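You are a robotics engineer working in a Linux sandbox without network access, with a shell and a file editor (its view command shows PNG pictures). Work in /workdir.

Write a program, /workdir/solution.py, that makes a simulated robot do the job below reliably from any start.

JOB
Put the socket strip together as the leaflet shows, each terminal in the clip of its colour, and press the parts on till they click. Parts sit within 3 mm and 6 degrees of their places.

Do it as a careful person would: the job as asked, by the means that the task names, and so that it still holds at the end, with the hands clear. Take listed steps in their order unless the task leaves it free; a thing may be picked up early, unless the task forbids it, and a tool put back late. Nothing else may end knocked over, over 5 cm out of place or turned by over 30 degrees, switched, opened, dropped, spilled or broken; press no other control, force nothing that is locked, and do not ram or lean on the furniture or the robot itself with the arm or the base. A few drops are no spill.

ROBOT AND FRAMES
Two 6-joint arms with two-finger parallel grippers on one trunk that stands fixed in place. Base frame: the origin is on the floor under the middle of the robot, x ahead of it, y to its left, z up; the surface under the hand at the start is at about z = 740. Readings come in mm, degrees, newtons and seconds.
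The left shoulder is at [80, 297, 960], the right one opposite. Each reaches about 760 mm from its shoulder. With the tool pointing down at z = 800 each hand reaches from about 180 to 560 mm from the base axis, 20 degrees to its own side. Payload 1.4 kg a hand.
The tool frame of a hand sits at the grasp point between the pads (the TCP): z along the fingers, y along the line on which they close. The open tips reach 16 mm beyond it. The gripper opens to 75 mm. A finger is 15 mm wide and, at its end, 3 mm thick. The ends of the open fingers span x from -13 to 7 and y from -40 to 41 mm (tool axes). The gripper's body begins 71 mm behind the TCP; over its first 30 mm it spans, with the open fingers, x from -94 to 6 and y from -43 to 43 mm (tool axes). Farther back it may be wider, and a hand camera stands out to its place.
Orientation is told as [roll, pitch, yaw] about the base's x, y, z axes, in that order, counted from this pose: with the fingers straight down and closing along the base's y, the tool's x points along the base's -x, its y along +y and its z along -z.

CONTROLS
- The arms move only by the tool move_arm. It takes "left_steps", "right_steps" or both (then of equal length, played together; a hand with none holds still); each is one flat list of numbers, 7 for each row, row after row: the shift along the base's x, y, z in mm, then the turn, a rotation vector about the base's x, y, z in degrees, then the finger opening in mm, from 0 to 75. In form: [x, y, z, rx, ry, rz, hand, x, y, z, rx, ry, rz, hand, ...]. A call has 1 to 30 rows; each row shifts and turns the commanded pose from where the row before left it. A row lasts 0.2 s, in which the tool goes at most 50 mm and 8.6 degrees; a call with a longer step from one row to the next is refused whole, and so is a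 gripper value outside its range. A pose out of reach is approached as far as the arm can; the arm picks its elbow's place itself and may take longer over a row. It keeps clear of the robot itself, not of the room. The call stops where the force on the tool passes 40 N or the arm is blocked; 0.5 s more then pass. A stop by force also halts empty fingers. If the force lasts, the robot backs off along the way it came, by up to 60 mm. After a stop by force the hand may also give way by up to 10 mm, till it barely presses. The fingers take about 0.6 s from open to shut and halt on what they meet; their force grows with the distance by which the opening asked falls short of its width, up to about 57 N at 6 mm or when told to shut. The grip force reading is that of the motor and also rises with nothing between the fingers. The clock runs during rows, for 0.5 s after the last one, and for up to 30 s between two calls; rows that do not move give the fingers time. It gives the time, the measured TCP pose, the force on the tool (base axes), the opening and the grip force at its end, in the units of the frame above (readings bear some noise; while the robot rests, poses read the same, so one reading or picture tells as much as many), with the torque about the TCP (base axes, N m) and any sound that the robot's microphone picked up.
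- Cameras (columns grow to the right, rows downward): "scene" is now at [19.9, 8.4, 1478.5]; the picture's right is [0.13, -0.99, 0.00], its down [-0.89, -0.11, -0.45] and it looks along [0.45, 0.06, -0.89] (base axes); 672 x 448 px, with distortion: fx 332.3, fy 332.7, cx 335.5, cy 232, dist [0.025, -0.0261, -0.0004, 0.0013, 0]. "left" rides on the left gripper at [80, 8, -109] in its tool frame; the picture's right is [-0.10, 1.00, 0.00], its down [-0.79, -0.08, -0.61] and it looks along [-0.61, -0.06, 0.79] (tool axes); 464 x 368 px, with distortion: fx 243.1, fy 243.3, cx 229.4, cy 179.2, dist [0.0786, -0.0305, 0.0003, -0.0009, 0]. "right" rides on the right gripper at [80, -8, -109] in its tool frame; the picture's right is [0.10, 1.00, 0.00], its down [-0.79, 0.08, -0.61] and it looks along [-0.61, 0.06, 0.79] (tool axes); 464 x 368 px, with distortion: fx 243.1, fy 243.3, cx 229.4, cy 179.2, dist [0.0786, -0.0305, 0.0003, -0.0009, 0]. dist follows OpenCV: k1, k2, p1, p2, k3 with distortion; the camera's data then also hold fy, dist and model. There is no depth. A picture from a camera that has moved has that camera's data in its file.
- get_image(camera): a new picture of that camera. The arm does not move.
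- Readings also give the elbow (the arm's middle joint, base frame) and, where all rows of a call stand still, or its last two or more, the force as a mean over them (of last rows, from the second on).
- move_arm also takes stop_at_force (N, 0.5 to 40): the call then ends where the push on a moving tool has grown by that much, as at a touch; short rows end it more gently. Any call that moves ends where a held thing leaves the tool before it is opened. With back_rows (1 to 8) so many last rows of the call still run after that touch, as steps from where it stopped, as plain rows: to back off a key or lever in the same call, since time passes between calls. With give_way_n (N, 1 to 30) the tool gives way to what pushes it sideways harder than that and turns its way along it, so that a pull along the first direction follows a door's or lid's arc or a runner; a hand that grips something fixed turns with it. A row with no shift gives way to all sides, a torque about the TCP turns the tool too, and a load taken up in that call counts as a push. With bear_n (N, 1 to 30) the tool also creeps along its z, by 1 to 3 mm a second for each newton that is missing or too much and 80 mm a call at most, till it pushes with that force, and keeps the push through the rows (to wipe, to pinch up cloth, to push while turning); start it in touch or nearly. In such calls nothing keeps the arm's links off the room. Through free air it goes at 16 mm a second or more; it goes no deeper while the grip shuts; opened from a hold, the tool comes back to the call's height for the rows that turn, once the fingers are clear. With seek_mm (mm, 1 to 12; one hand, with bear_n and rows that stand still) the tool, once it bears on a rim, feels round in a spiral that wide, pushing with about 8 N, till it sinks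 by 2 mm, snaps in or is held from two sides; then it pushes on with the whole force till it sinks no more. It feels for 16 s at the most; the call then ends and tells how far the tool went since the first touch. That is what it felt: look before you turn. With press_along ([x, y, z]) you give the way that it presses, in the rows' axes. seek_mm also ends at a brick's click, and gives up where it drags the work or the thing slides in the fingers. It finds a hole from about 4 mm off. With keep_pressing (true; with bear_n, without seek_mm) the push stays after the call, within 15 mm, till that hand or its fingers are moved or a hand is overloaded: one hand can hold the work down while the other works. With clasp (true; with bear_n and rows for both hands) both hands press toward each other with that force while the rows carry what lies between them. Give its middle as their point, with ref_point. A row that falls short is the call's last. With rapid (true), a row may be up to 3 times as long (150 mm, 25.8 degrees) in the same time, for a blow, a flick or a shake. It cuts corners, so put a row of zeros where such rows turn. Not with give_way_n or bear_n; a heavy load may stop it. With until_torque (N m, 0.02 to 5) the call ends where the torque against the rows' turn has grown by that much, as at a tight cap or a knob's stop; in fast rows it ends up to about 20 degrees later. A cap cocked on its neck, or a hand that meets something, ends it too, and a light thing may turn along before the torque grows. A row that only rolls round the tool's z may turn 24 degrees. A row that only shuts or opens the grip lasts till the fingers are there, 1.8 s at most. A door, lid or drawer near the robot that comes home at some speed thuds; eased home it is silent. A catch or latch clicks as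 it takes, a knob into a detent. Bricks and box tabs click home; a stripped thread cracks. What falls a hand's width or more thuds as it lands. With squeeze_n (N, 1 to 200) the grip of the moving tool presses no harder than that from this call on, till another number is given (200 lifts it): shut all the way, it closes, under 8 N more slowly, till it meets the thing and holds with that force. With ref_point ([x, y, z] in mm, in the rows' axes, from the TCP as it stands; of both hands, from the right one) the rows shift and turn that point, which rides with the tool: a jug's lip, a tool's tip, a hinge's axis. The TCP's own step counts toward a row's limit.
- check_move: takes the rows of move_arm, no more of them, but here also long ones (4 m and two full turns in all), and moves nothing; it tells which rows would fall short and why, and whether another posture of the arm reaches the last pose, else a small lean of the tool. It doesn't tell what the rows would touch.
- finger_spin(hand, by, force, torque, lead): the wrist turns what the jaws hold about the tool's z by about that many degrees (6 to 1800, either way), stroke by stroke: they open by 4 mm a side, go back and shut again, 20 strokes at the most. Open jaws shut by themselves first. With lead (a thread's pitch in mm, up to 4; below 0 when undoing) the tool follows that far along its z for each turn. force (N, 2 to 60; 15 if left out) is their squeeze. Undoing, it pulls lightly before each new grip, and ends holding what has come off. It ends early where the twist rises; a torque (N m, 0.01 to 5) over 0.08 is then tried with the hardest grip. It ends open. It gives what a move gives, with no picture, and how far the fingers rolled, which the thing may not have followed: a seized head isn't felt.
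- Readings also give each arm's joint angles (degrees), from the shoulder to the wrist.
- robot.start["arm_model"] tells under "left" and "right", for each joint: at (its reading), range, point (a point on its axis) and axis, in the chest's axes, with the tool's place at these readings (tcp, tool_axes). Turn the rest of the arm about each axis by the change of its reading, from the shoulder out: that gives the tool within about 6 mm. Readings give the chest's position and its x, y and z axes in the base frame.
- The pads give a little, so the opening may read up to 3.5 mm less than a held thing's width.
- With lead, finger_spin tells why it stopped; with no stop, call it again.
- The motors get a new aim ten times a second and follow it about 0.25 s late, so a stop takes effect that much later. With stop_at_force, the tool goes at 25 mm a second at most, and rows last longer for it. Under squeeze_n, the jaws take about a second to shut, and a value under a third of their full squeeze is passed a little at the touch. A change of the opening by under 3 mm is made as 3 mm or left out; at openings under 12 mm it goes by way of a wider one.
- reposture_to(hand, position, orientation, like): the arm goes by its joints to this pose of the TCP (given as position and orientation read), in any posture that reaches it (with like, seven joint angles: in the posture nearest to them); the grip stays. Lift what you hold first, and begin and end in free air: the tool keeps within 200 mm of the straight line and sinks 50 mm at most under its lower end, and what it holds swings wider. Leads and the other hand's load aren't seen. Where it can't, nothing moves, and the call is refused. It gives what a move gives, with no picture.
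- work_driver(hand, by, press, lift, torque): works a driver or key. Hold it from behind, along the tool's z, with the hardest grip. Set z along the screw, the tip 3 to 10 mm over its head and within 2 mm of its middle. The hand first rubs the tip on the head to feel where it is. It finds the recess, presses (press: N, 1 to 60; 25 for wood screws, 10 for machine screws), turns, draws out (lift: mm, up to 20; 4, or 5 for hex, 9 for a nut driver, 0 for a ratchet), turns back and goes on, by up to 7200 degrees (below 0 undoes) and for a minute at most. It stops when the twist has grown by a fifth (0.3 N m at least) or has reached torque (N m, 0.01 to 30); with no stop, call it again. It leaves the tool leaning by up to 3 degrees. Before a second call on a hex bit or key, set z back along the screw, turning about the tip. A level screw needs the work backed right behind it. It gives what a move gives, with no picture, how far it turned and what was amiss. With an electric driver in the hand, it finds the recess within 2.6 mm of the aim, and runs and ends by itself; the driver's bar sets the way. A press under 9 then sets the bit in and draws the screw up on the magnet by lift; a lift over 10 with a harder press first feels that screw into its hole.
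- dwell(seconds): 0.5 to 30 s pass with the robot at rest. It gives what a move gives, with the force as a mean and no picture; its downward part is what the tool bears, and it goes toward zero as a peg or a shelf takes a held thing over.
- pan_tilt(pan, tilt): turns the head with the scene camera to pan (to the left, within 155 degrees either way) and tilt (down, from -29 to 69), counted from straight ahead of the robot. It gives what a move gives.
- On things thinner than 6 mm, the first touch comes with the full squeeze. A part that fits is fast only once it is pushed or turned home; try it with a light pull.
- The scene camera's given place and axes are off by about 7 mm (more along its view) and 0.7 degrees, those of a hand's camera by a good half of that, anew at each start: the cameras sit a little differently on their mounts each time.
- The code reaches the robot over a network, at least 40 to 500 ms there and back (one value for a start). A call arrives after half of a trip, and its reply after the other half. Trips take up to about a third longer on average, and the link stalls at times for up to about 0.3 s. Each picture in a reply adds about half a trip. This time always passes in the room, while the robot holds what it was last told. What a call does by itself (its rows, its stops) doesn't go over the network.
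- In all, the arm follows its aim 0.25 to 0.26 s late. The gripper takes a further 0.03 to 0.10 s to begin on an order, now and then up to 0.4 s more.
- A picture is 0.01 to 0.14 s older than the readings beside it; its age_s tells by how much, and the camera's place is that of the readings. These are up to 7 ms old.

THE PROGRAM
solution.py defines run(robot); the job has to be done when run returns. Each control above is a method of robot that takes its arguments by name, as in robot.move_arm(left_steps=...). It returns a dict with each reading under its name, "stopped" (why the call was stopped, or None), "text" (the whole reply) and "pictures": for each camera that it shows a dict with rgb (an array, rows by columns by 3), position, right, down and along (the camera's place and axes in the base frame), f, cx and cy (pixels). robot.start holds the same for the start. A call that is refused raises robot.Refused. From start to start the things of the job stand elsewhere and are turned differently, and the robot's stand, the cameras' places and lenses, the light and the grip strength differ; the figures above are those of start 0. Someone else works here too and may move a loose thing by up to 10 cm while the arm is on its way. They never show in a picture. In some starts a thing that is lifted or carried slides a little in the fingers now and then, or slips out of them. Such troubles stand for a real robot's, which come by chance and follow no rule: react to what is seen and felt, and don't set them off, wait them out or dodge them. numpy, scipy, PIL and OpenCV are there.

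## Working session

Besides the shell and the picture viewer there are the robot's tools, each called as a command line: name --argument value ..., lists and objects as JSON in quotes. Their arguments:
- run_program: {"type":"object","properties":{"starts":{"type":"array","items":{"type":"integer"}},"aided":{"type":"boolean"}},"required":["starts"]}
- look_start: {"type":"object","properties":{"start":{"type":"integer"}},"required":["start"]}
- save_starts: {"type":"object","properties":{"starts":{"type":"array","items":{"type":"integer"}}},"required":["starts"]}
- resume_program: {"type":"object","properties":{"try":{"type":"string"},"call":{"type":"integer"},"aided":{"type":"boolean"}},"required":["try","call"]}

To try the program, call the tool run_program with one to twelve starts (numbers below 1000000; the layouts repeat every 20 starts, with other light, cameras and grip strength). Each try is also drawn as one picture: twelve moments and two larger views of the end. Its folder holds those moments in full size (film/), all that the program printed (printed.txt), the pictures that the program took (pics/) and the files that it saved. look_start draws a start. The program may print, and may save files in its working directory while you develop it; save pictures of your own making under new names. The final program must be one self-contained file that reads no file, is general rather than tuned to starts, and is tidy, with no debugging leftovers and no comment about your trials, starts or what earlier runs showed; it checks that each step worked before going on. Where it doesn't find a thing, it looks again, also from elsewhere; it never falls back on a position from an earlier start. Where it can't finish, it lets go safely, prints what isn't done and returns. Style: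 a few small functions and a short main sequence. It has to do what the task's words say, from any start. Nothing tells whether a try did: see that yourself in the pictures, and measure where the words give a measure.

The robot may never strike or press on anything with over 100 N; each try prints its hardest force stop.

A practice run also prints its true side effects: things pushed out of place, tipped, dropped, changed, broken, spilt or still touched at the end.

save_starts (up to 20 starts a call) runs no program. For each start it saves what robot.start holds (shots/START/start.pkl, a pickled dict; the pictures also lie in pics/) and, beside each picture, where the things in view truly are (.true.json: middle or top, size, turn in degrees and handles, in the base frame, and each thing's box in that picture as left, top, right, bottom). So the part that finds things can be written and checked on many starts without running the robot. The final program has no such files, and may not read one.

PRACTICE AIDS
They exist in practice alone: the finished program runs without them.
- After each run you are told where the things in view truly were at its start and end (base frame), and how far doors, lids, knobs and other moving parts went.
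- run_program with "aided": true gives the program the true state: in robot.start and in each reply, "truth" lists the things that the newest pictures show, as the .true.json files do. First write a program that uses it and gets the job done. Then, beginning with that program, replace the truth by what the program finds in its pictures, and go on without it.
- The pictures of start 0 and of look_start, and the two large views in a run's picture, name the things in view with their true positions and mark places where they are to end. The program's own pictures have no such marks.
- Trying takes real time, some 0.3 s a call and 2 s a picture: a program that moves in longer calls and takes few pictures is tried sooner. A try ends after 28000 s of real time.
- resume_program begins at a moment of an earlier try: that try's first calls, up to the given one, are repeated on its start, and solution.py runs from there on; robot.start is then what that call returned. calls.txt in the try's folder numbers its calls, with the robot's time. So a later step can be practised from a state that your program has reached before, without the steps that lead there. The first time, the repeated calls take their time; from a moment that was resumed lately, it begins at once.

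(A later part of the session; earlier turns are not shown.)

```bash
cd /workdir; ls -la . dev runs; cat dev/vis.py
```

```text
.:
total 32
drwxr-xr-x  7 agent agent 4096 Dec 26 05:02 .
drwxr-xr-x 22 root  root  4096 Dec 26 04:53 ..
drwxr-xr-x  2 agent agent 4096 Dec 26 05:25 dev
drwxr-xr-x  2 agent agent 4096 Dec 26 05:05 pics
drwxr-xr-x  6 agent agent 4096 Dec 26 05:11 runs
drwxr-xr-x 22 agent agent 4096 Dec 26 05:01 shots
-rw-r--r--  1 agent agent 3001 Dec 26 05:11 solution.py
drwxr-xr-x  3 agent agent 4096 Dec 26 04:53 start0

dev:
total 64
drwxr-xr-x 2 agent agent  4096 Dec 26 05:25 .
drwxr-xr-x 7 agent agent  4096 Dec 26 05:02 ..
-rw-r--r-- 1 agent agent  1965 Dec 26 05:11 base.py
-rw-r--r-- 1 agent agent  1027 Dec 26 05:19 d2.py
-rw-r--r-- 1 agent agent   409 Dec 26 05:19 d3.py
-rw-r--r-- 1 agent agent   684 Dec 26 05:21 d4.py
-rw-r--r-- 1 agent agent  1080 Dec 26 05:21 d5.py
-rw-r--r-- 1 agent agent  3468 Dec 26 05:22 d6.py
-rw-r--r-- 1 agent agent  1556 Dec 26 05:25 d7.py
-rw-r--r-- 1 agent agent  4096 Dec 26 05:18 dims.py
-rw-r--r-- 1 agent agent  1365 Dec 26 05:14 fric.py
-rw-r--r-- 1 agent agent  1154 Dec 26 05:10 lay.py
-rw-r--r-- 1 agent agent   641 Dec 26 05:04 mont.py
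-rw-r--r-- 1 agent agent 11211 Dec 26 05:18 vis.py

runs:
total 24
drwxr-xr-x 6 agent agent 4096 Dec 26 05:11 .
drwxr-xr-x 7 agent agent 4096 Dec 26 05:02 ..
drwxr-xr-x 4 agent agent 4096 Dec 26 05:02 002_start0
drwxr-xr-x 4 agent agent 4096 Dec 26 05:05 003_start0
drwxr-xr-x 4 agent agent 4096 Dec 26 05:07 004_start0
drwxr-xr-x 4 agent agent 4096 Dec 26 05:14 005_start0
import numpy as np, cv2, json, pickle
from scipy.spatial.transform import Rotation as Rot
from scipy.ndimage import map_coordinates
np.set_printoptions(linewidth=200,suppress=True,precision=2)
R0=np.diag([-1.,1,-1])
def pose(p=(0,0,0),rv=(0,0,0)):
    T=np.eye(4);T[:3,:3]=Rot.from_rotvec(rv,degrees=True).as_matrix();T[:3,3]=p;return T
def flat(x,y,z,yaw): return pose((x,y,z),(0,0,yaw))
def tf(T,P): return P@T[:3,:3].T+T[:3,3]
inv=np.linalg.inv
def rv(T): return Rot.from_matrix(T[:3,:3]).as_rotvec(degrees=True)
def toolpose(r,h):
    T=np.eye(4);T[:3,:3]=Rot.from_euler('xyz',r[h+'_orientation'],degrees=True).as_matrix()@R0;T[:3,3]=r[h+'_position'];return T
def campose(p):
    T=np.eye(4);T[:3,:3]=Rot.from_matrix(np.array([p['right'],p['down'],p['along']]).T).as_matrix();T[:3,3]=p['position'];return T
def project(p,P):
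    x,y=P[...,0]/P[...,2],P[...,1]/P[...,2];k1,k2,p1,p2,k3=p['dist'];r=np.minimum(x*x+y*y,2.5);g=1+r*(k1+r*(k2+r*k3))
    return np.stack([p['cx']+p['f']*(x*g+2*p1*x*y+p2*(r+2*x*x)),p['cy']+p['fy']*(y*g+p1*(r+2*y*y)+2*p2*x*y)],-1)
def B(x0,x1,y0,y1,z0,z1): return [[min(x0,x1),min(y0,y1),z0],[max(x0,x1),max(y0,y1),z1]]
def C(x,y,sx,sy,z0,z1): return B(x-sx/2,x+sx/2,y-sy/2,y+sy/2,z0,z1)
def edges(boxes,step=2.5):
    """returns box idx, frac coords, direction, outward"""
    boxes=np.array(boxes,float);I=[];F=[];D=[];O=[]
    for i,(lo,hi) in enumerate(boxes):
        for a in range(3):
            b,c=(a+1)%3,(a+2)%3;n=max(1,int(round((hi[a]-lo[a])/step)))
            for u in (0,1):
                for v in (0,1):
                    f=np.zeros((n,3));f[:,a]=(np.arange(n)+.5)/n;f[:,b]=u;f[:,c]=v
                    P=lo+f*(hi-lo);occ=[];dirs=[]
                    for s,t in ((1,1),(1,-1),(-1,-1),(-1,1)):
                        d=np.zeros(3);d[b]=s;d[c]=t;Q=P+d*.1;dirs.append(d)
                        occ.append(((Q[:,None]>boxes[:,0])&(Q[:,None]<boxes[:,1])).all(2).any(1))
                    occ=np.array(occ);k=(occ.sum(0)%2==1)
                    o=((~occ).T@np.array(dirs))
                    I+=[i]*k.sum();F+=list(f[k]);D+=[np.eye(3)[a]]*k.sum();O+=list(o[k])
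    return np.array(I),np.array(F),np.array(D),np.array(O)
def pts(boxes,E):
    b=np.array(boxes,float)[E[0]];return b[:,0]+E[1]*(b[:,1]-b[:,0])
def hidden(P,eye,boxes):
    boxes=np.array(boxes,float);d=eye-P;d[np.abs(d)<1e-9]=1e-9
    t0=(boxes[None,:,0]-P[:,None])/d[:,None];t1=(boxes[None,:,1]-P[:,None])/d[:,None]
    a=np.minimum(t0,t1).max(2);b=np.maximum(t0,t1).min(2)
    return ((a<b)&(b>0)&(a<1)).any(1)
def sample(img,uv):
    return np.stack([map_coordinates(img[...,c],[uv[...,1],uv[...,0]],order=3,prefilter=False,mode='nearest') for c in range(img.shape[2])],-1)
def prep(p):
    if 'img' not in p: p['img']=np.sqrt(p['rgb'].astype(np.float32)+8)*16
    return p['img']
def search(p,uv,n,R):
    img=prep(p);s=np.arange(-R-1,R+1.01,.5);t=np.stack([-n[:,1],n[:,0]],1)
    prof=sum(sample(img,uv[:,None]+n[:,None]*s[None,:,None]+t[:,None]*k) for k in (-1,0,1))/3
    g=np.linalg.norm(prof[:,2:]-prof[:,:-2],axis=2);s=s[1:-1]
    pk=(g[:,1:-1]>=g[:,:-2])&(g[:,1:-1]>g[:,2:])
    sc=np.where(pk,g[:,1:-1]*np.exp(-.5*(s[1:-1]/(R*.7))**2),0);j=sc.argmax(1)+1;i=np.arange(len(j))
    a,b,c=g[i,j-1],g[i,j],g[i,j+1]
    off=s[j]+.25*(a-c)/np.minimum(a-2*b+c,-1e-6)
    w=np.where(sc.max(1)>0,np.clip((b-3)/15,0,1),0)
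    return np.where(w>0,off,0),w
def fmask(p,Ttc,w,grow=3):
    m=np.zeros(p['rgb'].shape[:2],np.uint8);Tct=inv(Ttc)
    for s in (-1,1):
        V=np.array([[6,0,16],[-8,0,16],[6,3,16],[-8,3,16],[6,0,-52],[6,27,-52],[-60,0,-28],[-60,20,-52],[-60,0,-52]],float)
        V[:,1]=s*(V[:,1]+w/2)
        L=np.concatenate([a+(b-a)*np.linspace(0,1,5)[:,None] for a in V for b in V])
        cv2.fillConvexPoly(m,cv2.convexHull(project(p,tf(Tct,L)).round().astype(np.int32)),1)
    m[270:]=1
    return cv2.dilate(m,np.ones((2*grow+1,)*2,np.uint8))
def visible(p,Tco,boxes,E,mask=None):
    P=pts(boxes,E);Pc=tf(Tco,P);uv=project(p,Pc);h,w=p['rgb'].shape[:2]
    ok=(Pc[:,2]>20)&(uv[:,0]>3)&(uv[:,0]<w-4)&(uv[:,1]>3)&(uv[:,1]<h-4)&(np.hypot(Pc[:,0],Pc[:,1])<1.35*Pc[:,2])
    ok&=~hidden(P+E[3]*.15,inv(Tco)[:3,3],boxes)
    if mask is not None: ok[ok]&=mask[uv[ok,1].round().astype(int),uv[ok,0].round().astype(int)]==0
    t=project(p,tf(Tco,P+E[2]))-uv;L=np.linalg.norm(t,axis=1);ok&=L>.15
    n=np.stack([-t[:,1],t[:,0]],1)/L[:,None]
    return ok,uv,n,np.minimum(L,1)
def coarse(p,uv,n,R,angles):
    img=cv2.GaussianBlur(prep(p),(0,0),.8);gx=cv2.Sobel(img,cv2.CV_32F,1,0)/8;gy=cv2.Sobel(img,cv2.CV_32F,0,1)/8
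    G=[]
    for a in np.arange(12)*np.pi/12:
        g=np.linalg.norm(gx*np.cos(a)+gy*np.sin(a),axis=2);o=np.linalg.norm(-gx*np.sin(a)+gy*np.cos(a),axis=2)
        G.append(np.pad(np.tanh(np.maximum(g-.7*o,0)/15),R+60))
    best=(-1,);c=uv.mean(0)
    for a in angles:
        Rm=Rot.from_euler('z',a,degrees=True).as_matrix()[:2,:2];q=((uv-c)@Rm.T+c).round().astype(int)+60;nn=n@Rm.T
        k=np.round(np.arctan2(nn[:,1],nn[:,0])/np.pi*12).astype(int)%12
        S=sum(G[kk][y:y+2*R+1,x:x+2*R+1] for (x,y),kk in zip(q,k))/len(q)
        y,x=np.unravel_index(S.argmax(),S.shape)
        if S.max()>best[0]: best=(S.max(),(uv-c)@Rm.T+c+[x-R,y-R])
    return best
def gn(f,x,W,iters=3,eps=1e-3):
    for _ in range(iters):
        r=f(x);J=np.stack([(f(x+eps*e)-r)/eps for e in np.eye(len(x))],1)
        w=W(r);H=J.T@(J*w[:,None]);x=x-np.linalg.solve(H,J.T@(w*r))
    return x,H
def fit6(p,Tco0,boxes,E,mask=None,sig=(10,10,10,4,4,4),R=25,angles=(-4,-2,0,2,4),ranges=(5,3,2,1.5,1.5)):
    sig=np.array(sig,float);T=lambda x:Tco0@pose(x[:3],x[3:]);x=np.zeros(6);P=pts(boxes,E)
    if R:
        ok,uv,n,L=visible(p,T(x),boxes,E,mask);s,q=coarse(p,uv[ok],n[ok],R,angles)
        x,H=gn(lambda x:np.r_[(project(p,tf(T(x),P[ok]))-q).ravel()/20,x/sig],x,lambda r:np.ones(len(r)))
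    for Rr in ranges:
        ok,uv,n,L=visible(p,T(x),boxes,E,mask);uv,n=uv[ok],n[ok];off,w=search(p,uv,n,Rr);w=w*L[ok];q=uv+n*off[:,None]
        x,H=gn(lambda x:np.r_[((project(p,tf(T(x),P[ok]))-q)*n).sum(1),x/sig],x,lambda r:np.r_[w/(1+(r[:-6]/(Rr/3))**2),np.ones(6)])
    r=((project(p,tf(T(x),P[ok]))-q)*n).sum(1)
    return T(x),dict(ok=ok,q=q,n=n,w=w,r=r,score=(w*(np.abs(r)<.7)).sum()/L[ok].sum(),H=H)
def draw(p,items,scale=3,pad=25,crop=True):
    im=cv2.resize(np.ascontiguousarray(p['rgb']),None,fx=scale,fy=scale,interpolation=cv2.INTER_CUBIC);al=[]
    for uv,col in items:
        for u,v in uv: cv2.circle(im,(int(round((u+.5)*scale-.5)),int(round((v+.5)*scale-.5))),1 if scale>3 else 0,col,-1)
        al+=list(uv)
    if crop:
        al=np.array(al);a=np.maximum((al.min(0)-pad)*scale,0).astype(int);b=((al.max(0)+pad)*scale).astype(int);im=im[a[1]:b[1],a[0]:b[0]]
    return im[::-1,::-1]
def tile(ims,out,W=1800):
    rows=[[]];x=0
    for im in ims:
        if x+im.shape[1]>W and rows[-1]: rows.append([]);x=0
        rows[-1].append(im);x+=im.shape[1]
    H=sum(max(i.shape[0] for i in r) for r in rows);W=max(sum(i.shape[1] for i in r) for r in rows);o=np.zeros((H,W,3),np.uint8);y=0
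    for r in rows:
        x=0
        for im in r: o[y:y+im.shape[0],x:x+im.shape[1]]=im;x+=im.shape[1]
        y+=max(i.shape[0] for i in r)
    cv2.imwrite(out,o[...,::-1])

WHITE,BLACK,GREY,RED,ORANGE=(200,197,190),(35,35,38),(95,97,112),(165,35,30),(215,125,45)
BROWN,GREEN,BLUE=(125,68,40),(55,130,40),(45,90,180)
TABLE,TRAY=(110,108,105),(85,135,110)
def cast(eye,d,boxes):
    d=np.where(np.abs(d)<1e-9,1e-9,d)
    t0=(boxes[None,:,0]-eye)/d[:,None];t1=(boxes[None,:,1]-eye)/d[:,None]
    lo=np.minimum(t0,t1);a=lo.max(2);b=np.maximum(t0,t1).min(2)
    a=np.where((a<b)&(a>0),a,np.inf);k=a.argmin(1);i=np.arange(len(d))
    return a[i,k],k,lo[i,k].argmax(1)==2
def polarity(Tco,P,D,boxes,cols,ground):
    boxes=np.array(boxes,float);cols=np.array(cols,float);eye=inv(Tco)[:3,3];d=P-eye
    side=np.cross(d,D);side*=.35/np.linalg.norm(side,axis=1)[:,None];c=[]
    for s in (1,-1):
        t,k,top=cast(eye,d+s*side,boxes);hit=np.isfinite(t)[:,None]
        c.append([np.where(hit,cols[k]*np.where(top,1,sh)[:,None],ground) for sh in(.35,.95)])
    e=np.array(c[0])-np.array(c[1]);nr=np.linalg.norm(e,axis=2)+1e-6
    sure=((e[0]*e[1]).sum(1)/nr[0]/nr[1]>.2)&(nr.sum(0)>30)
    e=e[0]/nr[0][:,None]+e[1]/nr[1][:,None];e/=np.linalg.norm(e,axis=1)[:,None]+1e-6
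    return e*sure[:,None]
def prep(p):
    if 'img' not in p: p['img']=p['rgb'].astype(np.float32)
    return p['img']
def search(p,uv,n,e,R):
    img=prep(p);s=np.arange(-R-1,R+1.01,.5);t=np.stack([-n[:,1],n[:,0]],1)
    prof=sum(sample(img,uv[:,None]+n[:,None]*s[None,:,None]+t[:,None]*k) for k in (-1,0,1))/3
    dv=prof[:,2:]-prof[:,:-2];s=s[1:-1];sure=e.any(1)
    g=np.where(sure[:,None],(dv*e[:,None]).sum(2),np.linalg.norm(dv,axis=2)*(R<=2))
    pk=(g[:,1:-1]>=g[:,:-2])&(g[:,1:-1]>g[:,2:])
    sc=np.where(pk,g[:,1:-1]*np.exp(-.5*(s[1:-1]/(R*.7))**2),0);j=sc.argmax(1)+1;i=np.arange(len(j))
    a,b,c=g[i,j-1],g[i,j],g[i,j+1]
    off=s[j]+.25*(a-c)/np.minimum(a-2*b+c,-1e-6)
    w=np.where(sc.max(1)>0,np.clip((b-3)/20,0,1),0)*np.where(sure,1,.3)
    return np.where(w>0,off,0),w
def coarse(p,uv,n,e,R,angles,scales=(1,)):
    img=cv2.GaussianBlur(prep(p),(0,0),1.);M=R+60
    gx=cv2.copyMakeBorder(cv2.Sobel(img,cv2.CV_32F,1,0)/8,M,M,M,M,0);gy=cv2.copyMakeBorder(cv2.Sobel(img,cv2.CV_32F,0,1)/8,M,M,M,M,0)
    k=np.flatnonzero(e.any(1));k=k[::max(1,len(k)//200)];best=(-1,);c=uv.mean(0);G=np.concatenate([gx,gy],2)
    for a in angles:
      for sc in scales:
        Rm=Rot.from_euler('z',a,degrees=True).as_matrix()[:2,:2];q=((uv-c)@Rm.T*sc+c);nn=n@Rm.T;S=0
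        for (x,y),(a_,b_),ee in zip(q[k].round().astype(int)+60,nn[k],e[k]):
            g=G[y:y+2*R+1,x:x+2*R+1]@np.array([np.r_[a_*ee,b_*ee],np.r_[-b_*ee,a_*ee]],np.float32).T
            S=S+np.clip(g[...,0]-.5*np.abs(g[...,1]),0,12)
        y,x=np.unravel_index(S.argmax(),S.shape)
        if S.max()/len(k)/12>best[0]: best=(S.max()/len(k)/12,q+[x-R,y-R])
    return best
def fit6(p,Tco0,model,E,mask=None,sig=(10,10,10,4,4,4),R=25,angles=(-4,-2,0,2,4),ranges=(8,5,3,2,1.5),ground=TABLE):
    boxes=[b[:2] for b in model];cols=[b[2] for b in model]
    sig=np.array(sig,float);T=lambda x:Tco0@pose(x[:3],x[3:]);x=np.zeros(6);P=pts(boxes,E)
    def view(x):
        ok,uv,n,L=visible(p,T(x),boxes,E,mask)
        return ok,uv[ok],n[ok],L[ok],polarity(T(x),P[ok],E[2][ok],boxes,cols,ground)
    if R:
        ok,uv,n,L,e=view(x);s,q=coarse(p,uv,n,e,R,angles)
        x,H=gn(lambda x:np.r_[(project(p,tf(T(x),P[ok]))-q).ravel()/20,x/sig],x,lambda r:np.ones(len(r)))
    for Rr in ranges:
        ok,uv,n,L,e=view(x);off,w=search(p,uv,n,e,Rr);w=w*L;q=uv+n*off[:,None]
        x,H=gn(lambda x:np.r_[((project(p,tf(T(x),P[ok]))-q)*n).sum(1),x/sig],x,lambda r:np.r_[w/(1+(r[:-6]/(Rr/3))**2),np.ones(6)])
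    r=((project(p,tf(T(x),P[ok]))-q)*n).sum(1);su=e.any(1)
    return T(x),dict(ok=ok,q=q,n=n,w=w,r=r,score=(w*(np.abs(r)<.7))[su].sum()/L[su].sum(),H=H)
def B(x0,x1,y0,y1,z0,z1,c=WHITE): return [[min(x0,x1),min(y0,y1),z0],[max(x0,x1),max(y0,y1),z1],c]
def C(x,y,sx,sy,z0,z1,c=WHITE): return B(x-sx/2,x+sx/2,y-sy/2,y+sy/2,z0,z1,c)
def geo(m): return np.array([b[:2] for b in m],float)
def paint(m,c): return [[b[0],b[1],c] for b in m]
```

```bash
cd /workdir; cat dev/base.py; cat dev/fric.py; cat dev/d6.py; cat dev/lay.py; cat dev/mont.py
```

```text
import numpy as np, cv2, pickle, time
from scipy.spatial.transform import Rotation as Rot
R0 = np.diag([-1.0, 1.0, -1.0])
def ori(rpy): return Rot.from_euler('xyz', rpy, degrees=True)
class Rig:
    def __init__(s, robot):
        s.r = robot; s.last = robot.start
        s.cmd = {h: (np.array(robot.start[h+'_position'], float), ori(robot.start[h+'_orientation'])) for h in ('left','right')}
        s.open = {'left':75.,'right':75.}
        s.log=[]; s.moves=[]
    def pos(s,h): return np.array(s.last[h+'_position'],float)
    def rot(s,h): return ori(s.last[h+'_orientation'])
    def go(s,h,p,rpy=None,g=None,step=40,hold=0,**kw):
        p0,r0=s.cmd[h]; p=np.array(p,float); r=r0 if rpy is None else (rpy if isinstance(rpy,Rot) else ori(rpy))
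        if g is not None: s.open[h]=g
        rv=(r*r0.inv()).as_rotvec(degrees=True); d=p-p0
        n=int(max(1,np.ceil(np.linalg.norm(d)/step),np.ceil(np.linalg.norm(rv)/8)))
        rows=[list(d/n)+list(rv/n)+[s.open[h]]]*n+[[0]*6+[s.open[h]]]*hold
        t=time.time()
        s.last=s.r.move_arm(**{h+'_steps':[float(x) for r_ in rows for x in r_]},**kw)
        s.cmd[h]=(p,r)
        s.moves.append((h,p,r.as_matrix(),{k:v for k,v in s.last.items() if k not in('pictures','truth')}))
        if 'reach' in s.last['text'] or s.last['stopped']: print('go',h,p.round(1),r.as_euler('xyz',degrees=True).round(1),'->',s.last[h+'_position'],s.last[h+'_orientation'],'F',s.last[h+'_wrist_force'],'w',s.last[h+'_gripper_width'],s.last['stopped'],list(s.last.get('pictures',{}).keys()),'t',s.last['time'])
        return s.last
    def pic(s,c,name=None):
        o=s.r.get_image(camera=c)
        p=o['pictures'][c]
        s.log.append((name,c,{k:v for k,v in o.items() if k!='pictures'},p,{k:v for k,v in s.last.items() if k!='pictures'}))
        return p
    def save(s): pickle.dump(s.log,open('log.pkl','wb')); pickle.dump((s.moves,s.r.start['arm_model'],s.r.start['chest position']),open('moves.pkl','wb'))
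import pickle,numpy as np,sys
from scipy.spatial.transform import Rotation as Rot
np.set_printoptions(linewidth=200,suppress=True,precision=2)
moves,model,chest=pickle.load(open(sys.argv[1],'rb'))
R0=np.diag([-1.,1,-1]); J=[0,1,3,4,5,6]
def fk(m,q):
    T=np.eye(4); cols=[]
    for j,x in zip(J,q):
        ax=np.array(m['axis'][j]);ax/=np.linalg.norm(ax);p=np.array(m['point'][j])
        cols.append((T[:3,:3]@ax,T[:3,:3]@p+T[:3,3]+chest))
        R=Rot.from_rotvec(ax*np.radians(x-m['at'][j])).as_matrix()
        S=np.eye(4);S[:3,:3]=R;S[:3,3]=p-R@p;T=T@S
    p=T[:3,:3]@m['tcp']+T[:3,3]+chest; R=T[:3,:3]@np.array(m['tool_axes']).T
    Jm=np.array([np.r_[np.cross(a,p-c)*np.pi/180,a] for a,c in cols]).T
    return p,R,Jm
def ik(m,p,R,q):
    q=np.array(q,float)
    for _ in range(8):
        p1,R1,Jm=fk(m,q); e=np.r_[p-p1,Rot.from_matrix(R@R1.T).as_rotvec(degrees=True)]
        q+=np.linalg.solve(Jm,e)
    return q
prev=None
for i,(h,p,R,r) in enumerate(moves):
    if h!='left' or i<8: continue
    q0=np.array(r[h+'_joint angles'])[J]
    qm=ik(model[h],np.array(r[h+'_position']),Rot.from_euler('xyz',r[h+'_orientation'],degrees=True).as_matrix()@R0,q0)
    qc=ik(model[h],p,R@R0,q0)
    if prev is not None and (i<32 or i>68): print(i,'dcmd',qc-prev[0],'dq',qm-prev[1],'lag',qc-qm,r[h+'_wrist_force'])
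    prev=(qc,qm)
print(fk(model['left'],qm)[2])
from dims import *
from scipy.optimize import least_squares
P0=dict(xa=6.3,ta=1.8,zt=10,xb=-5.5,xc=6.3,tc=5.5,zc=-12,td=19,zd=-45,xf=-45,zf=-25,tf=0.,xd=6.3)
def fingers(d,w):
    P=[];D=[];O=[]
    for s in(-1,1):
        A,A0,Bk,Ck,Dk,F=np.array([[d['xa'],d['ta'],d['zt']],[d['xa'],0,d['zt']],[d['xb'],0,d['zt']],[d['xc'],d['tc'],d['zc']],[d['xd'],d['td'],d['zd']],[d['xf'],d['tf'],d['zf']]])*[1,s,1]+[0,s*w/2,0]
        for a,b,n,o in((A,Ck,10,s),(Ck,Dk,16,s),(A0,Bk,6,-s),(Bk,F,14,-s),(A0,A,1,0)):
            if o==-s and w<20: continue
            t=np.linspace(.1,.9,n)[:,None] if n>1 else np.array([[.5]]*3)
            P.append(a+(b-a)*t);D+=[(b-a)/np.linalg.norm(b-a)]*len(t);O+=[[0,o,0] if o else [0,0,1]]*len(t)
    return np.concatenate(P),np.array(D),np.array(O)
def meas(p,M,d,w,R):
    P,D,O=fingers(d,w);T=inv(M);uv=project(p,tf(T,P));t=project(p,tf(T,P+D))-uv;n=np.stack([-t[:,1],t[:,0]],1);n/=np.linalg.norm(n,axis=1)[:,None]
    n*=np.sign(((project(p,tf(T,P+O))-uv)*n).sum(1))[:,None];e=np.ones((len(n),3))/3**.5
    return uv,n,e
def fitm(p,M0,d,w):
    sig=np.array([4,4,6,.4,.4,.4]);T=lambda x:M0@pose(x[:3],x[3:]);P=fingers(d,w)[0]
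    uv,n,e=meas(p,M0,d,w,0);s,q=coarse(p,uv,n,e,20,[0],[.92,.96,1,1.04,1.08])
    x,H=gn(lambda x:np.r_[(project(p,tf(inv(T(x)),P))-q).ravel()/5,x/sig],np.zeros(6),lambda r:np.ones(len(r)))
    for R in(8,5,3,2):
        uv,n,e=meas(p,T(x),d,w,R);off,ww=search(p,uv,n,e,R);q=uv+n*off[:,None]
        x,H=gn(lambda x:np.r_[((project(p,tf(inv(T(x)),P))-q)*n).sum(1),x/sig],x,lambda r:np.r_[4*ww/(1+(r[:-6]/(R/3))**2),np.ones(6)])
    return x
if __name__=='__main__':
    V=[]
    for s in range(20):
        st=pickle.load(open(f'../shots/{s}/start.pkl','rb'))
        for h in('left','right'):
            M=inv(toolpose(st,h))@campose(st['pictures'][h]);V.append([M,[(st['pictures'][h],st[h+'_gripper_width'])]])
            if s<3: print(s,h,M[:3,3],rv(M))
    L=load('005_start0');V[1][1]+=[(L[i][2],L[i][5]['right_gripper_width']) for i in(1,3,5,7)]*3
    d=dict(P0);keys=list(d);nk=len(keys);sig=np.array([4,4,6,.4,.4,.4])
    for outer in range(2):
        X=np.array([fitm(v[1][0][0],v[0],d,v[1][0][1]) for v in V])
        for R in(5,3,2,2):
            O=[]
            for i,(M,ps) in enumerate(V):
                for p,w in ps:
                    uv,n,e=meas(p,M@pose(X[i,:3],X[i,3:]),d,w,R);off,ww=search(p,uv,n,e,R);O.append((i,p,w,uv+n*off[:,None],n,ww))
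            def res(x):
                dd=dict(zip(keys,x[:nk]));Y=x[nk:].reshape(-1,6);Ts=[inv(v[0]@pose(y[:3],y[3:])) for v,y in zip(V,Y)];F={w:fingers(dd,w)[0] for w in set(o[2] for o in O)}
                return np.concatenate([((project(p,tf(Ts[i],F[w]))-q)*n).sum(1) for i,p,w,q,n,_ in O]+[(Y/sig).ravel(),(x[:nk]-list(P0.values()))/8,[(dd['xa']-dd['xc'])*3,(dd['xa']-dd['xd'])*3,dd['tf']*3]])
            ww=np.concatenate([o[5] for o in O]);n_=len(ww)
            x,H=gn(res,np.r_[list(d.values()),X.ravel()],lambda r:np.r_[2*ww/(1+(r[:n_]/(R/3))**2),np.ones(len(r)-n_)],iters=2)
            d=dict(zip(keys,x[:nk]));X=x[nk:].reshape(-1,6)
        print({k:round(float(v),2) for k,v in d.items()},np.sqrt(np.diag(inv(H)))[:nk])
    print('mean',X.mean(0),'sd',X.std(0));print(X[:6])
    for i in(0,1): print((V[i][0]@pose(X[i,:3],X[i,3:]))[:3,3])
    ims=[]
    for i,p,w,q,n,ww in O[:6]+O[20:24]:
        uv=meas(p,V[i][0]@pose(X[i,:3],X[i,3:]),d,w,0)[0];ims.append(draw(p,[(uv,(255,255,0))],3,6))
    tile(ims,'../pics/m0.png')
import json,numpy as np,pickle
def things(s):
    seen=set();L=[]
    for c in ['scene','left','right']:
        for t in json.load(open(f'/workdir/shots/{s}/pics/000_{c}.true.json'))['things']:
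            k=(t['name'],tuple(t['centre']))
            if k not in seen: seen.add(k); L.append(t)
    return L
if __name__=='__main__':
  for s in range(20):
    L=things(s); st=pickle.load(open(f'/workdir/shots/{s}/start.pkl','rb'))
    d=lambda t,y: int(np.hypot(t['centre'][0]-60,t['centre'][1]-y))
    g=lambda n:[t for t in L if n in t['name'] and 'tray' not in t['name']]
    h=g('housing')[0]
    tr=[t for t in L if 'tray' in t['name'] and 'green' in t['name']]
    print(s,'H',[int(x) for x in h['centre'][:2]],int(h['yaw']),'L/R',d(h,300),d(h,-300),'| car',[(d(t,300),int(t['yaw']),t['tilt']) for t in g('carrier')],'grom',[(d(t,300),int(t['yaw'])) for t in g('grommet')],'term',[int(t['yaw']) for t in g('terminal')],'| mod',[(d(t,-300),int(t['yaw'])) for t in g('module')],'rock',[int(t['yaw']) for t in g('rocker')],'cov',[(d(t,-300),int(t['yaw']),t['tilt']) for t in g('cover')], st['left_position'],st['right_position'],st['head pan, tilt'])
import sys,glob
from PIL import Image, ImageDraw
def mont(fs,out,cols=3,scale=1.4,crop=None,rot=True):
    ims=[]
    for f in fs:
        im=Image.open(f).convert('RGB')
        if rot and 'scene' not in f: im=im.rotate(180)
        if crop: im=im.crop(crop)
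        im=im.resize((int(im.width*scale),int(im.height*scale)),Image.BICUBIC)
        ImageDraw.Draw(im).text((3,3),f.split('/')[-1],fill=(255,255,0))
        ims.append(im)
    w=max(i.width for i in ims);h=max(i.height for i in ims)
    W=Image.new('RGB',(w*cols,h*((len(ims)+cols-1)//cols)))
    for i,im in enumerate(ims): W.paste(im,((i%cols)*w,(i//cols)*h))
    W.save(out)
```

```bash
cd /workdir; cat dev/dims.py; cat solution.py | head -150
```

```text
from vis import *
def ring(x,ox,oy,ix,iy,z0,z1): return [B(x-ox/2,x+ox/2,s*iy/2,s*oy/2,z0,z1) for s in(-1,1)]+[B(x+s*ix/2,x+s*ox/2,-iy/2,iy/2,z0,z1) for s in(-1,1)]
def housing(L=190,W=59,H=38,t=3,fl=3,nw=19,nz=16,cp=50,cox=23,coy=33,cix=19,ciy=29,ch=7):
    b=[C(0,0,L-2*t,W-2*t,0,fl,(125,122,118))]+[B(-L/2,L/2,s*W/2,s*(W/2-t),0,H) for s in(-1,1)]
    for e in(-1,1):
        b+=[B(e*L/2,e*(L/2-t),s*nw/2,s*(W/2-t),0,H) for s in(-1,1)]+[B(e*L/2,e*(L/2-t),-nw/2,nw/2,0,nz)]
    for x,c in((-cp,BROWN),(0,GREEN),(cp,BLUE)): b+=paint(ring(x,cox,coy,cix,ciy,fl,ch),np.array(c)*.7)+[C(x,0,cix,ciy,0,fl+.3,np.array(c)*.6)]
    return b
def ladder(L,W,win,wy,pitch,z0,z1):
    b=[B(-L/2,L/2,s*wy/2,s*W/2,z0,z1) for s in(-1,1)]
    for s in(-1,1): b+=[B(s*win/2,s*(pitch-win/2),-wy/2,wy/2,z0,z1),B(s*(pitch+win/2),s*L/2,-wy/2,wy/2,z0,z1)]
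    return b
def carrier(L=190,W=59,H=14,win=42,wy=42,pitch=54,z=6,lL=170,lW=52,lt=3): return paint(ladder(L,W,win,wy,pitch,z,H)+[B(-lL/2,lL/2,s*lW/2,s*(lW/2-lt),0,z) for s in(-1,1)],GREY)
def cover(L=190,W=59,H=12,win=49,wy=49,pitch=54): return ladder(L,W,win,wy,pitch,0,H)
def terminal(a=18,b=28,H=17): return [C(0,0,a,b,0,H,BLUE)]
def rocker(a=23,b=47,H=12): return [C(0,0,a,b,0,H,RED)]
def grommet(a=12,b=26,H=24,g=4,w=18): return paint([C(0,0,g,w,0,H)]+[B(s*g/2,s*a/2,-b/2,b/2,0,H) for s in(-1,1)],BLACK)
def socket(a=48,H=30,z=16,b=41): return [C(0,0,b,b,0,z,BLACK),C(0,0,a,a,z,H)]
def switch(a=48,H=27,z=16,z2=20,b=41,lx=12,lw=7,ll=20): return [C(0,0,b,b,0,z,BLACK),C(0,0,a,a,z,z2,BLACK)]+[C(s*lx,0,lw,ll,z2,H,ORANGE) for s in(-1,1)]
import inspect
def defaults(fn): return {k:float(v.default) for k,v in inspect.signature(fn).parameters.items()}
def bundle(fn,views,fixed,rounds=5,out=None,scale=3,sig=(10,10,10,4,4,4),R=25,ground=TABLE,**init):
    """views: list of (pic, Tco guess, mask)"""
    d=defaults(fn);d.update(init);keys=[k for k in d if k not in fixed];E=edges(geo(fn(**d)),1.5)
    Ts=[fit6(p,T,fn(**d),E,m,sig=sig,R=R,ground=ground)[0] for p,T,m in views];d0=np.array([d[k] for k in keys]);sig=np.array(sig)
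    for it in range(rounds):
        rr=3 if it<2 else 1.5
        F=[fit6(p,T,fn(**d),E,m,R=0,ranges=(rr,),sig=sig/5,ground=ground) for (p,_,m),T in zip(views,Ts)];Ts=[f[0] for f in F];nk=len(keys)
        def res(x):
            P=pts(geo(fn(**{**d,**dict(zip(keys,x[:nk]))})),E);o=[]
            for i,((p,T0,_),T,(_,f)) in enumerate(zip(views,Ts,F)):
                y=x[nk+6*i:nk+6*i+6];o.append(((project(p,tf(T@pose(y[:3],y[3:]),P[f['ok']]))-f['q'])*f['n']).sum(1))
            for i,((p,T0,_),T) in enumerate(zip(views,Ts)):
                y=x[nk+6*i:nk+6*i+6];D=inv(T0)@T@pose(y[:3],y[3:]);o.append(np.r_[D[:3,3],rv(D)]/sig)
            return np.concatenate(o+[(x[:nk]-d0)/3])
        w=np.concatenate([f['w'] for _,f in F]);n=len(w)
        x,H=gn(res,np.r_[[d[k] for k in keys],np.zeros(6*len(views))],lambda r:np.r_[w/(1+(r[:n]/(rr/3))**2),np.ones(len(r)-n)])
        d.update(zip(keys,x[:nk]));Ts=[T@pose(x[nk+6*i:nk+6*i+3],x[nk+6*i+3:nk+6*i+6]) for i,T in enumerate(Ts)]
    sd=np.sqrt(np.diag(inv(H)))
    print(fn.__name__,', '.join(f'{k}={d[k]:.2f}({s:.2f})' for k,s in zip(keys,sd)),'scores',np.array([f['score'] for _,f in F]))
    ims=[]
    for (p,_,m),T in zip(views,Ts):
        ok,uv,n,L=visible(p,T,geo(fn(**d)),E,m);ims.append(draw(p,[(uv[ok],(255,255,0))],scale,8))
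    return d,Ts,ims
def load(run):
    o=[]
    for name,c,_,p,r in pickle.load(open(f'/workdir/runs/{run}/log.pkl','rb')):
        if c=='scene':continue
        Tt=toolpose(r,c);Tc=campose(p);o.append((name,c,p,Tc,fmask(p,inv(Tt)@Tc,r[c+'_gripper_width'],5),r))
    return o
if __name__=='__main__':
    L=load('004_start0');Th=flat(400,121,740,-65)
    V=[L[i] for i in (0,1,2,3,4,5,16,17)]
    d,Ts,ims=bundle(housing,[(p,inv(Tc)@Th,m) for _,_,p,Tc,m,_ in V],['L'])
    tile([ims[i] for i in (0,3,6)],'/workdir/pics/m0.png')
    for v,T in zip(V,Ts):
        Tc=Th@inv(T);Tt=toolpose(v[5],v[1]);Tt2=Tc@inv(v[3])@Tt
        print(v[5]['left_orientation'],'tcp err',Tt2[:3,3]-Tt[:3,3],'rot err',rv(Tt2@inv(Tt)),'tool',rv(inv(Tt)@Tt2))
import numpy as np, cv2, pickle, time
from scipy.spatial.transform import Rotation as Rot
R0 = np.diag([-1.0, 1.0, -1.0])
def ori(rpy): return Rot.from_euler('xyz', rpy, degrees=True)
class Rig:
    def __init__(s, robot):
        s.r = robot; s.last = robot.start
        s.cmd = {h: (np.array(robot.start[h+'_position'], float), ori(robot.start[h+'_orientation'])) for h in ('left','right')}
        s.open = {'left':75.,'right':75.}
        s.log=[]; s.moves=[]
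    def pos(s,h): return np.array(s.last[h+'_position'],float)
    def rot(s,h): return ori(s.last[h+'_orientation'])
    def go(s,h,p,rpy=None,g=None,step=40,hold=0,**kw):
        p0,r0=s.cmd[h]; p=np.array(p,float); r=r0 if rpy is None else (rpy if isinstance(rpy,Rot) else ori(rpy))
        if g is not None: s.open[h]=g
        rv=(r*r0.inv()).as_rotvec(degrees=True); d=p-p0
        n=int(max(1,np.ceil(np.linalg.norm(d)/step),np.ceil(np.linalg.norm(rv)/8)))
        rows=[list(d/n)+list(rv/n)+[s.open[h]]]*n+[[0]*6+[s.open[h]]]*hold
        t=time.time()
        s.last=s.r.move_arm(**{h+'_steps':[float(x) for r_ in rows for x in r_]},**kw)
        s.cmd[h]=(p,r)
        s.moves.append((h,p,r.as_matrix(),{k:v for k,v in s.last.items() if k not in('pictures','truth')}))
        if 'reach' in s.last['text'] or s.last['stopped']: print('go',h,p.round(1),r.as_euler('xyz',degrees=True).round(1),'->',s.last[h+'_position'],s.last[h+'_orientation'],'F',s.last[h+'_wrist_force'],'w',s.last[h+'_gripper_width'],s.last['stopped'],list(s.last.get('pictures',{}).keys()),'t',s.last['time'])
        return s.last
    def pic(s,c,name=None):
        o=s.r.get_image(camera=c)
        p=o['pictures'][c]
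        s.log.append((name,c,{k:v for k,v in o.items() if k!='pictures'},p,{k:v for k,v in s.last.items() if k!='pictures'}))
        return p
    def save(s): pickle.dump(s.log,open('log.pkl','wb')); pickle.dump((s.moves,s.r.start['arm_model'],s.r.start['chest position']),open('moves.pkl','wb'))
def run(robot):
    R=Rig(robot)
    R.go('right',[350,-30,850],[0,0,0],hold=2)
    R.go('left',[350,200,930],[0,-45,-90],hold=2)
    R.go('left',[350,110,915],[0,-45,-90],hold=2)
    R.pic('left'); R.pic('right')
    R.go('right',[350,-10,850],[0,0,0],g=0,hold=6)
    R.pic('left'); R.pic('right')
    R.go('right',[350,-20,850],[0,0,90],g=28,hold=4)
    R.pic('left'); R.pic('right')
    R.go('right',[350,-20,850],[0,0,45],g=48,hold=4)
    R.pic('left'); R.pic('right')
    R.go('right',[280,-380,960],[0,0,0],g=75,hold=2)
    R.go('left',[420,150,900],[0,0,25],hold=2)
    c=np.array([425,135,830.])
    R.go('left',c,hold=2); R.pic('left')
    rng=np.random.default_rng(0)
    for ax in range(3):
        p=c.copy()
        for d in [2]*5+[-2]*10+[2]*5:
            p[ax]+=d; R.go('left',p,hold=1)
        R.pic('left')
    for i in range(40):
        R.go('left',c+rng.normal(0,6,3),np.array([0,0,25])+rng.normal(0,1.5,3),hold=1)
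        if i%3==0: R.pic('left')
        if i%8==0: R.go('left',*R.cmd['left'],hold=5)
    R.save()
```

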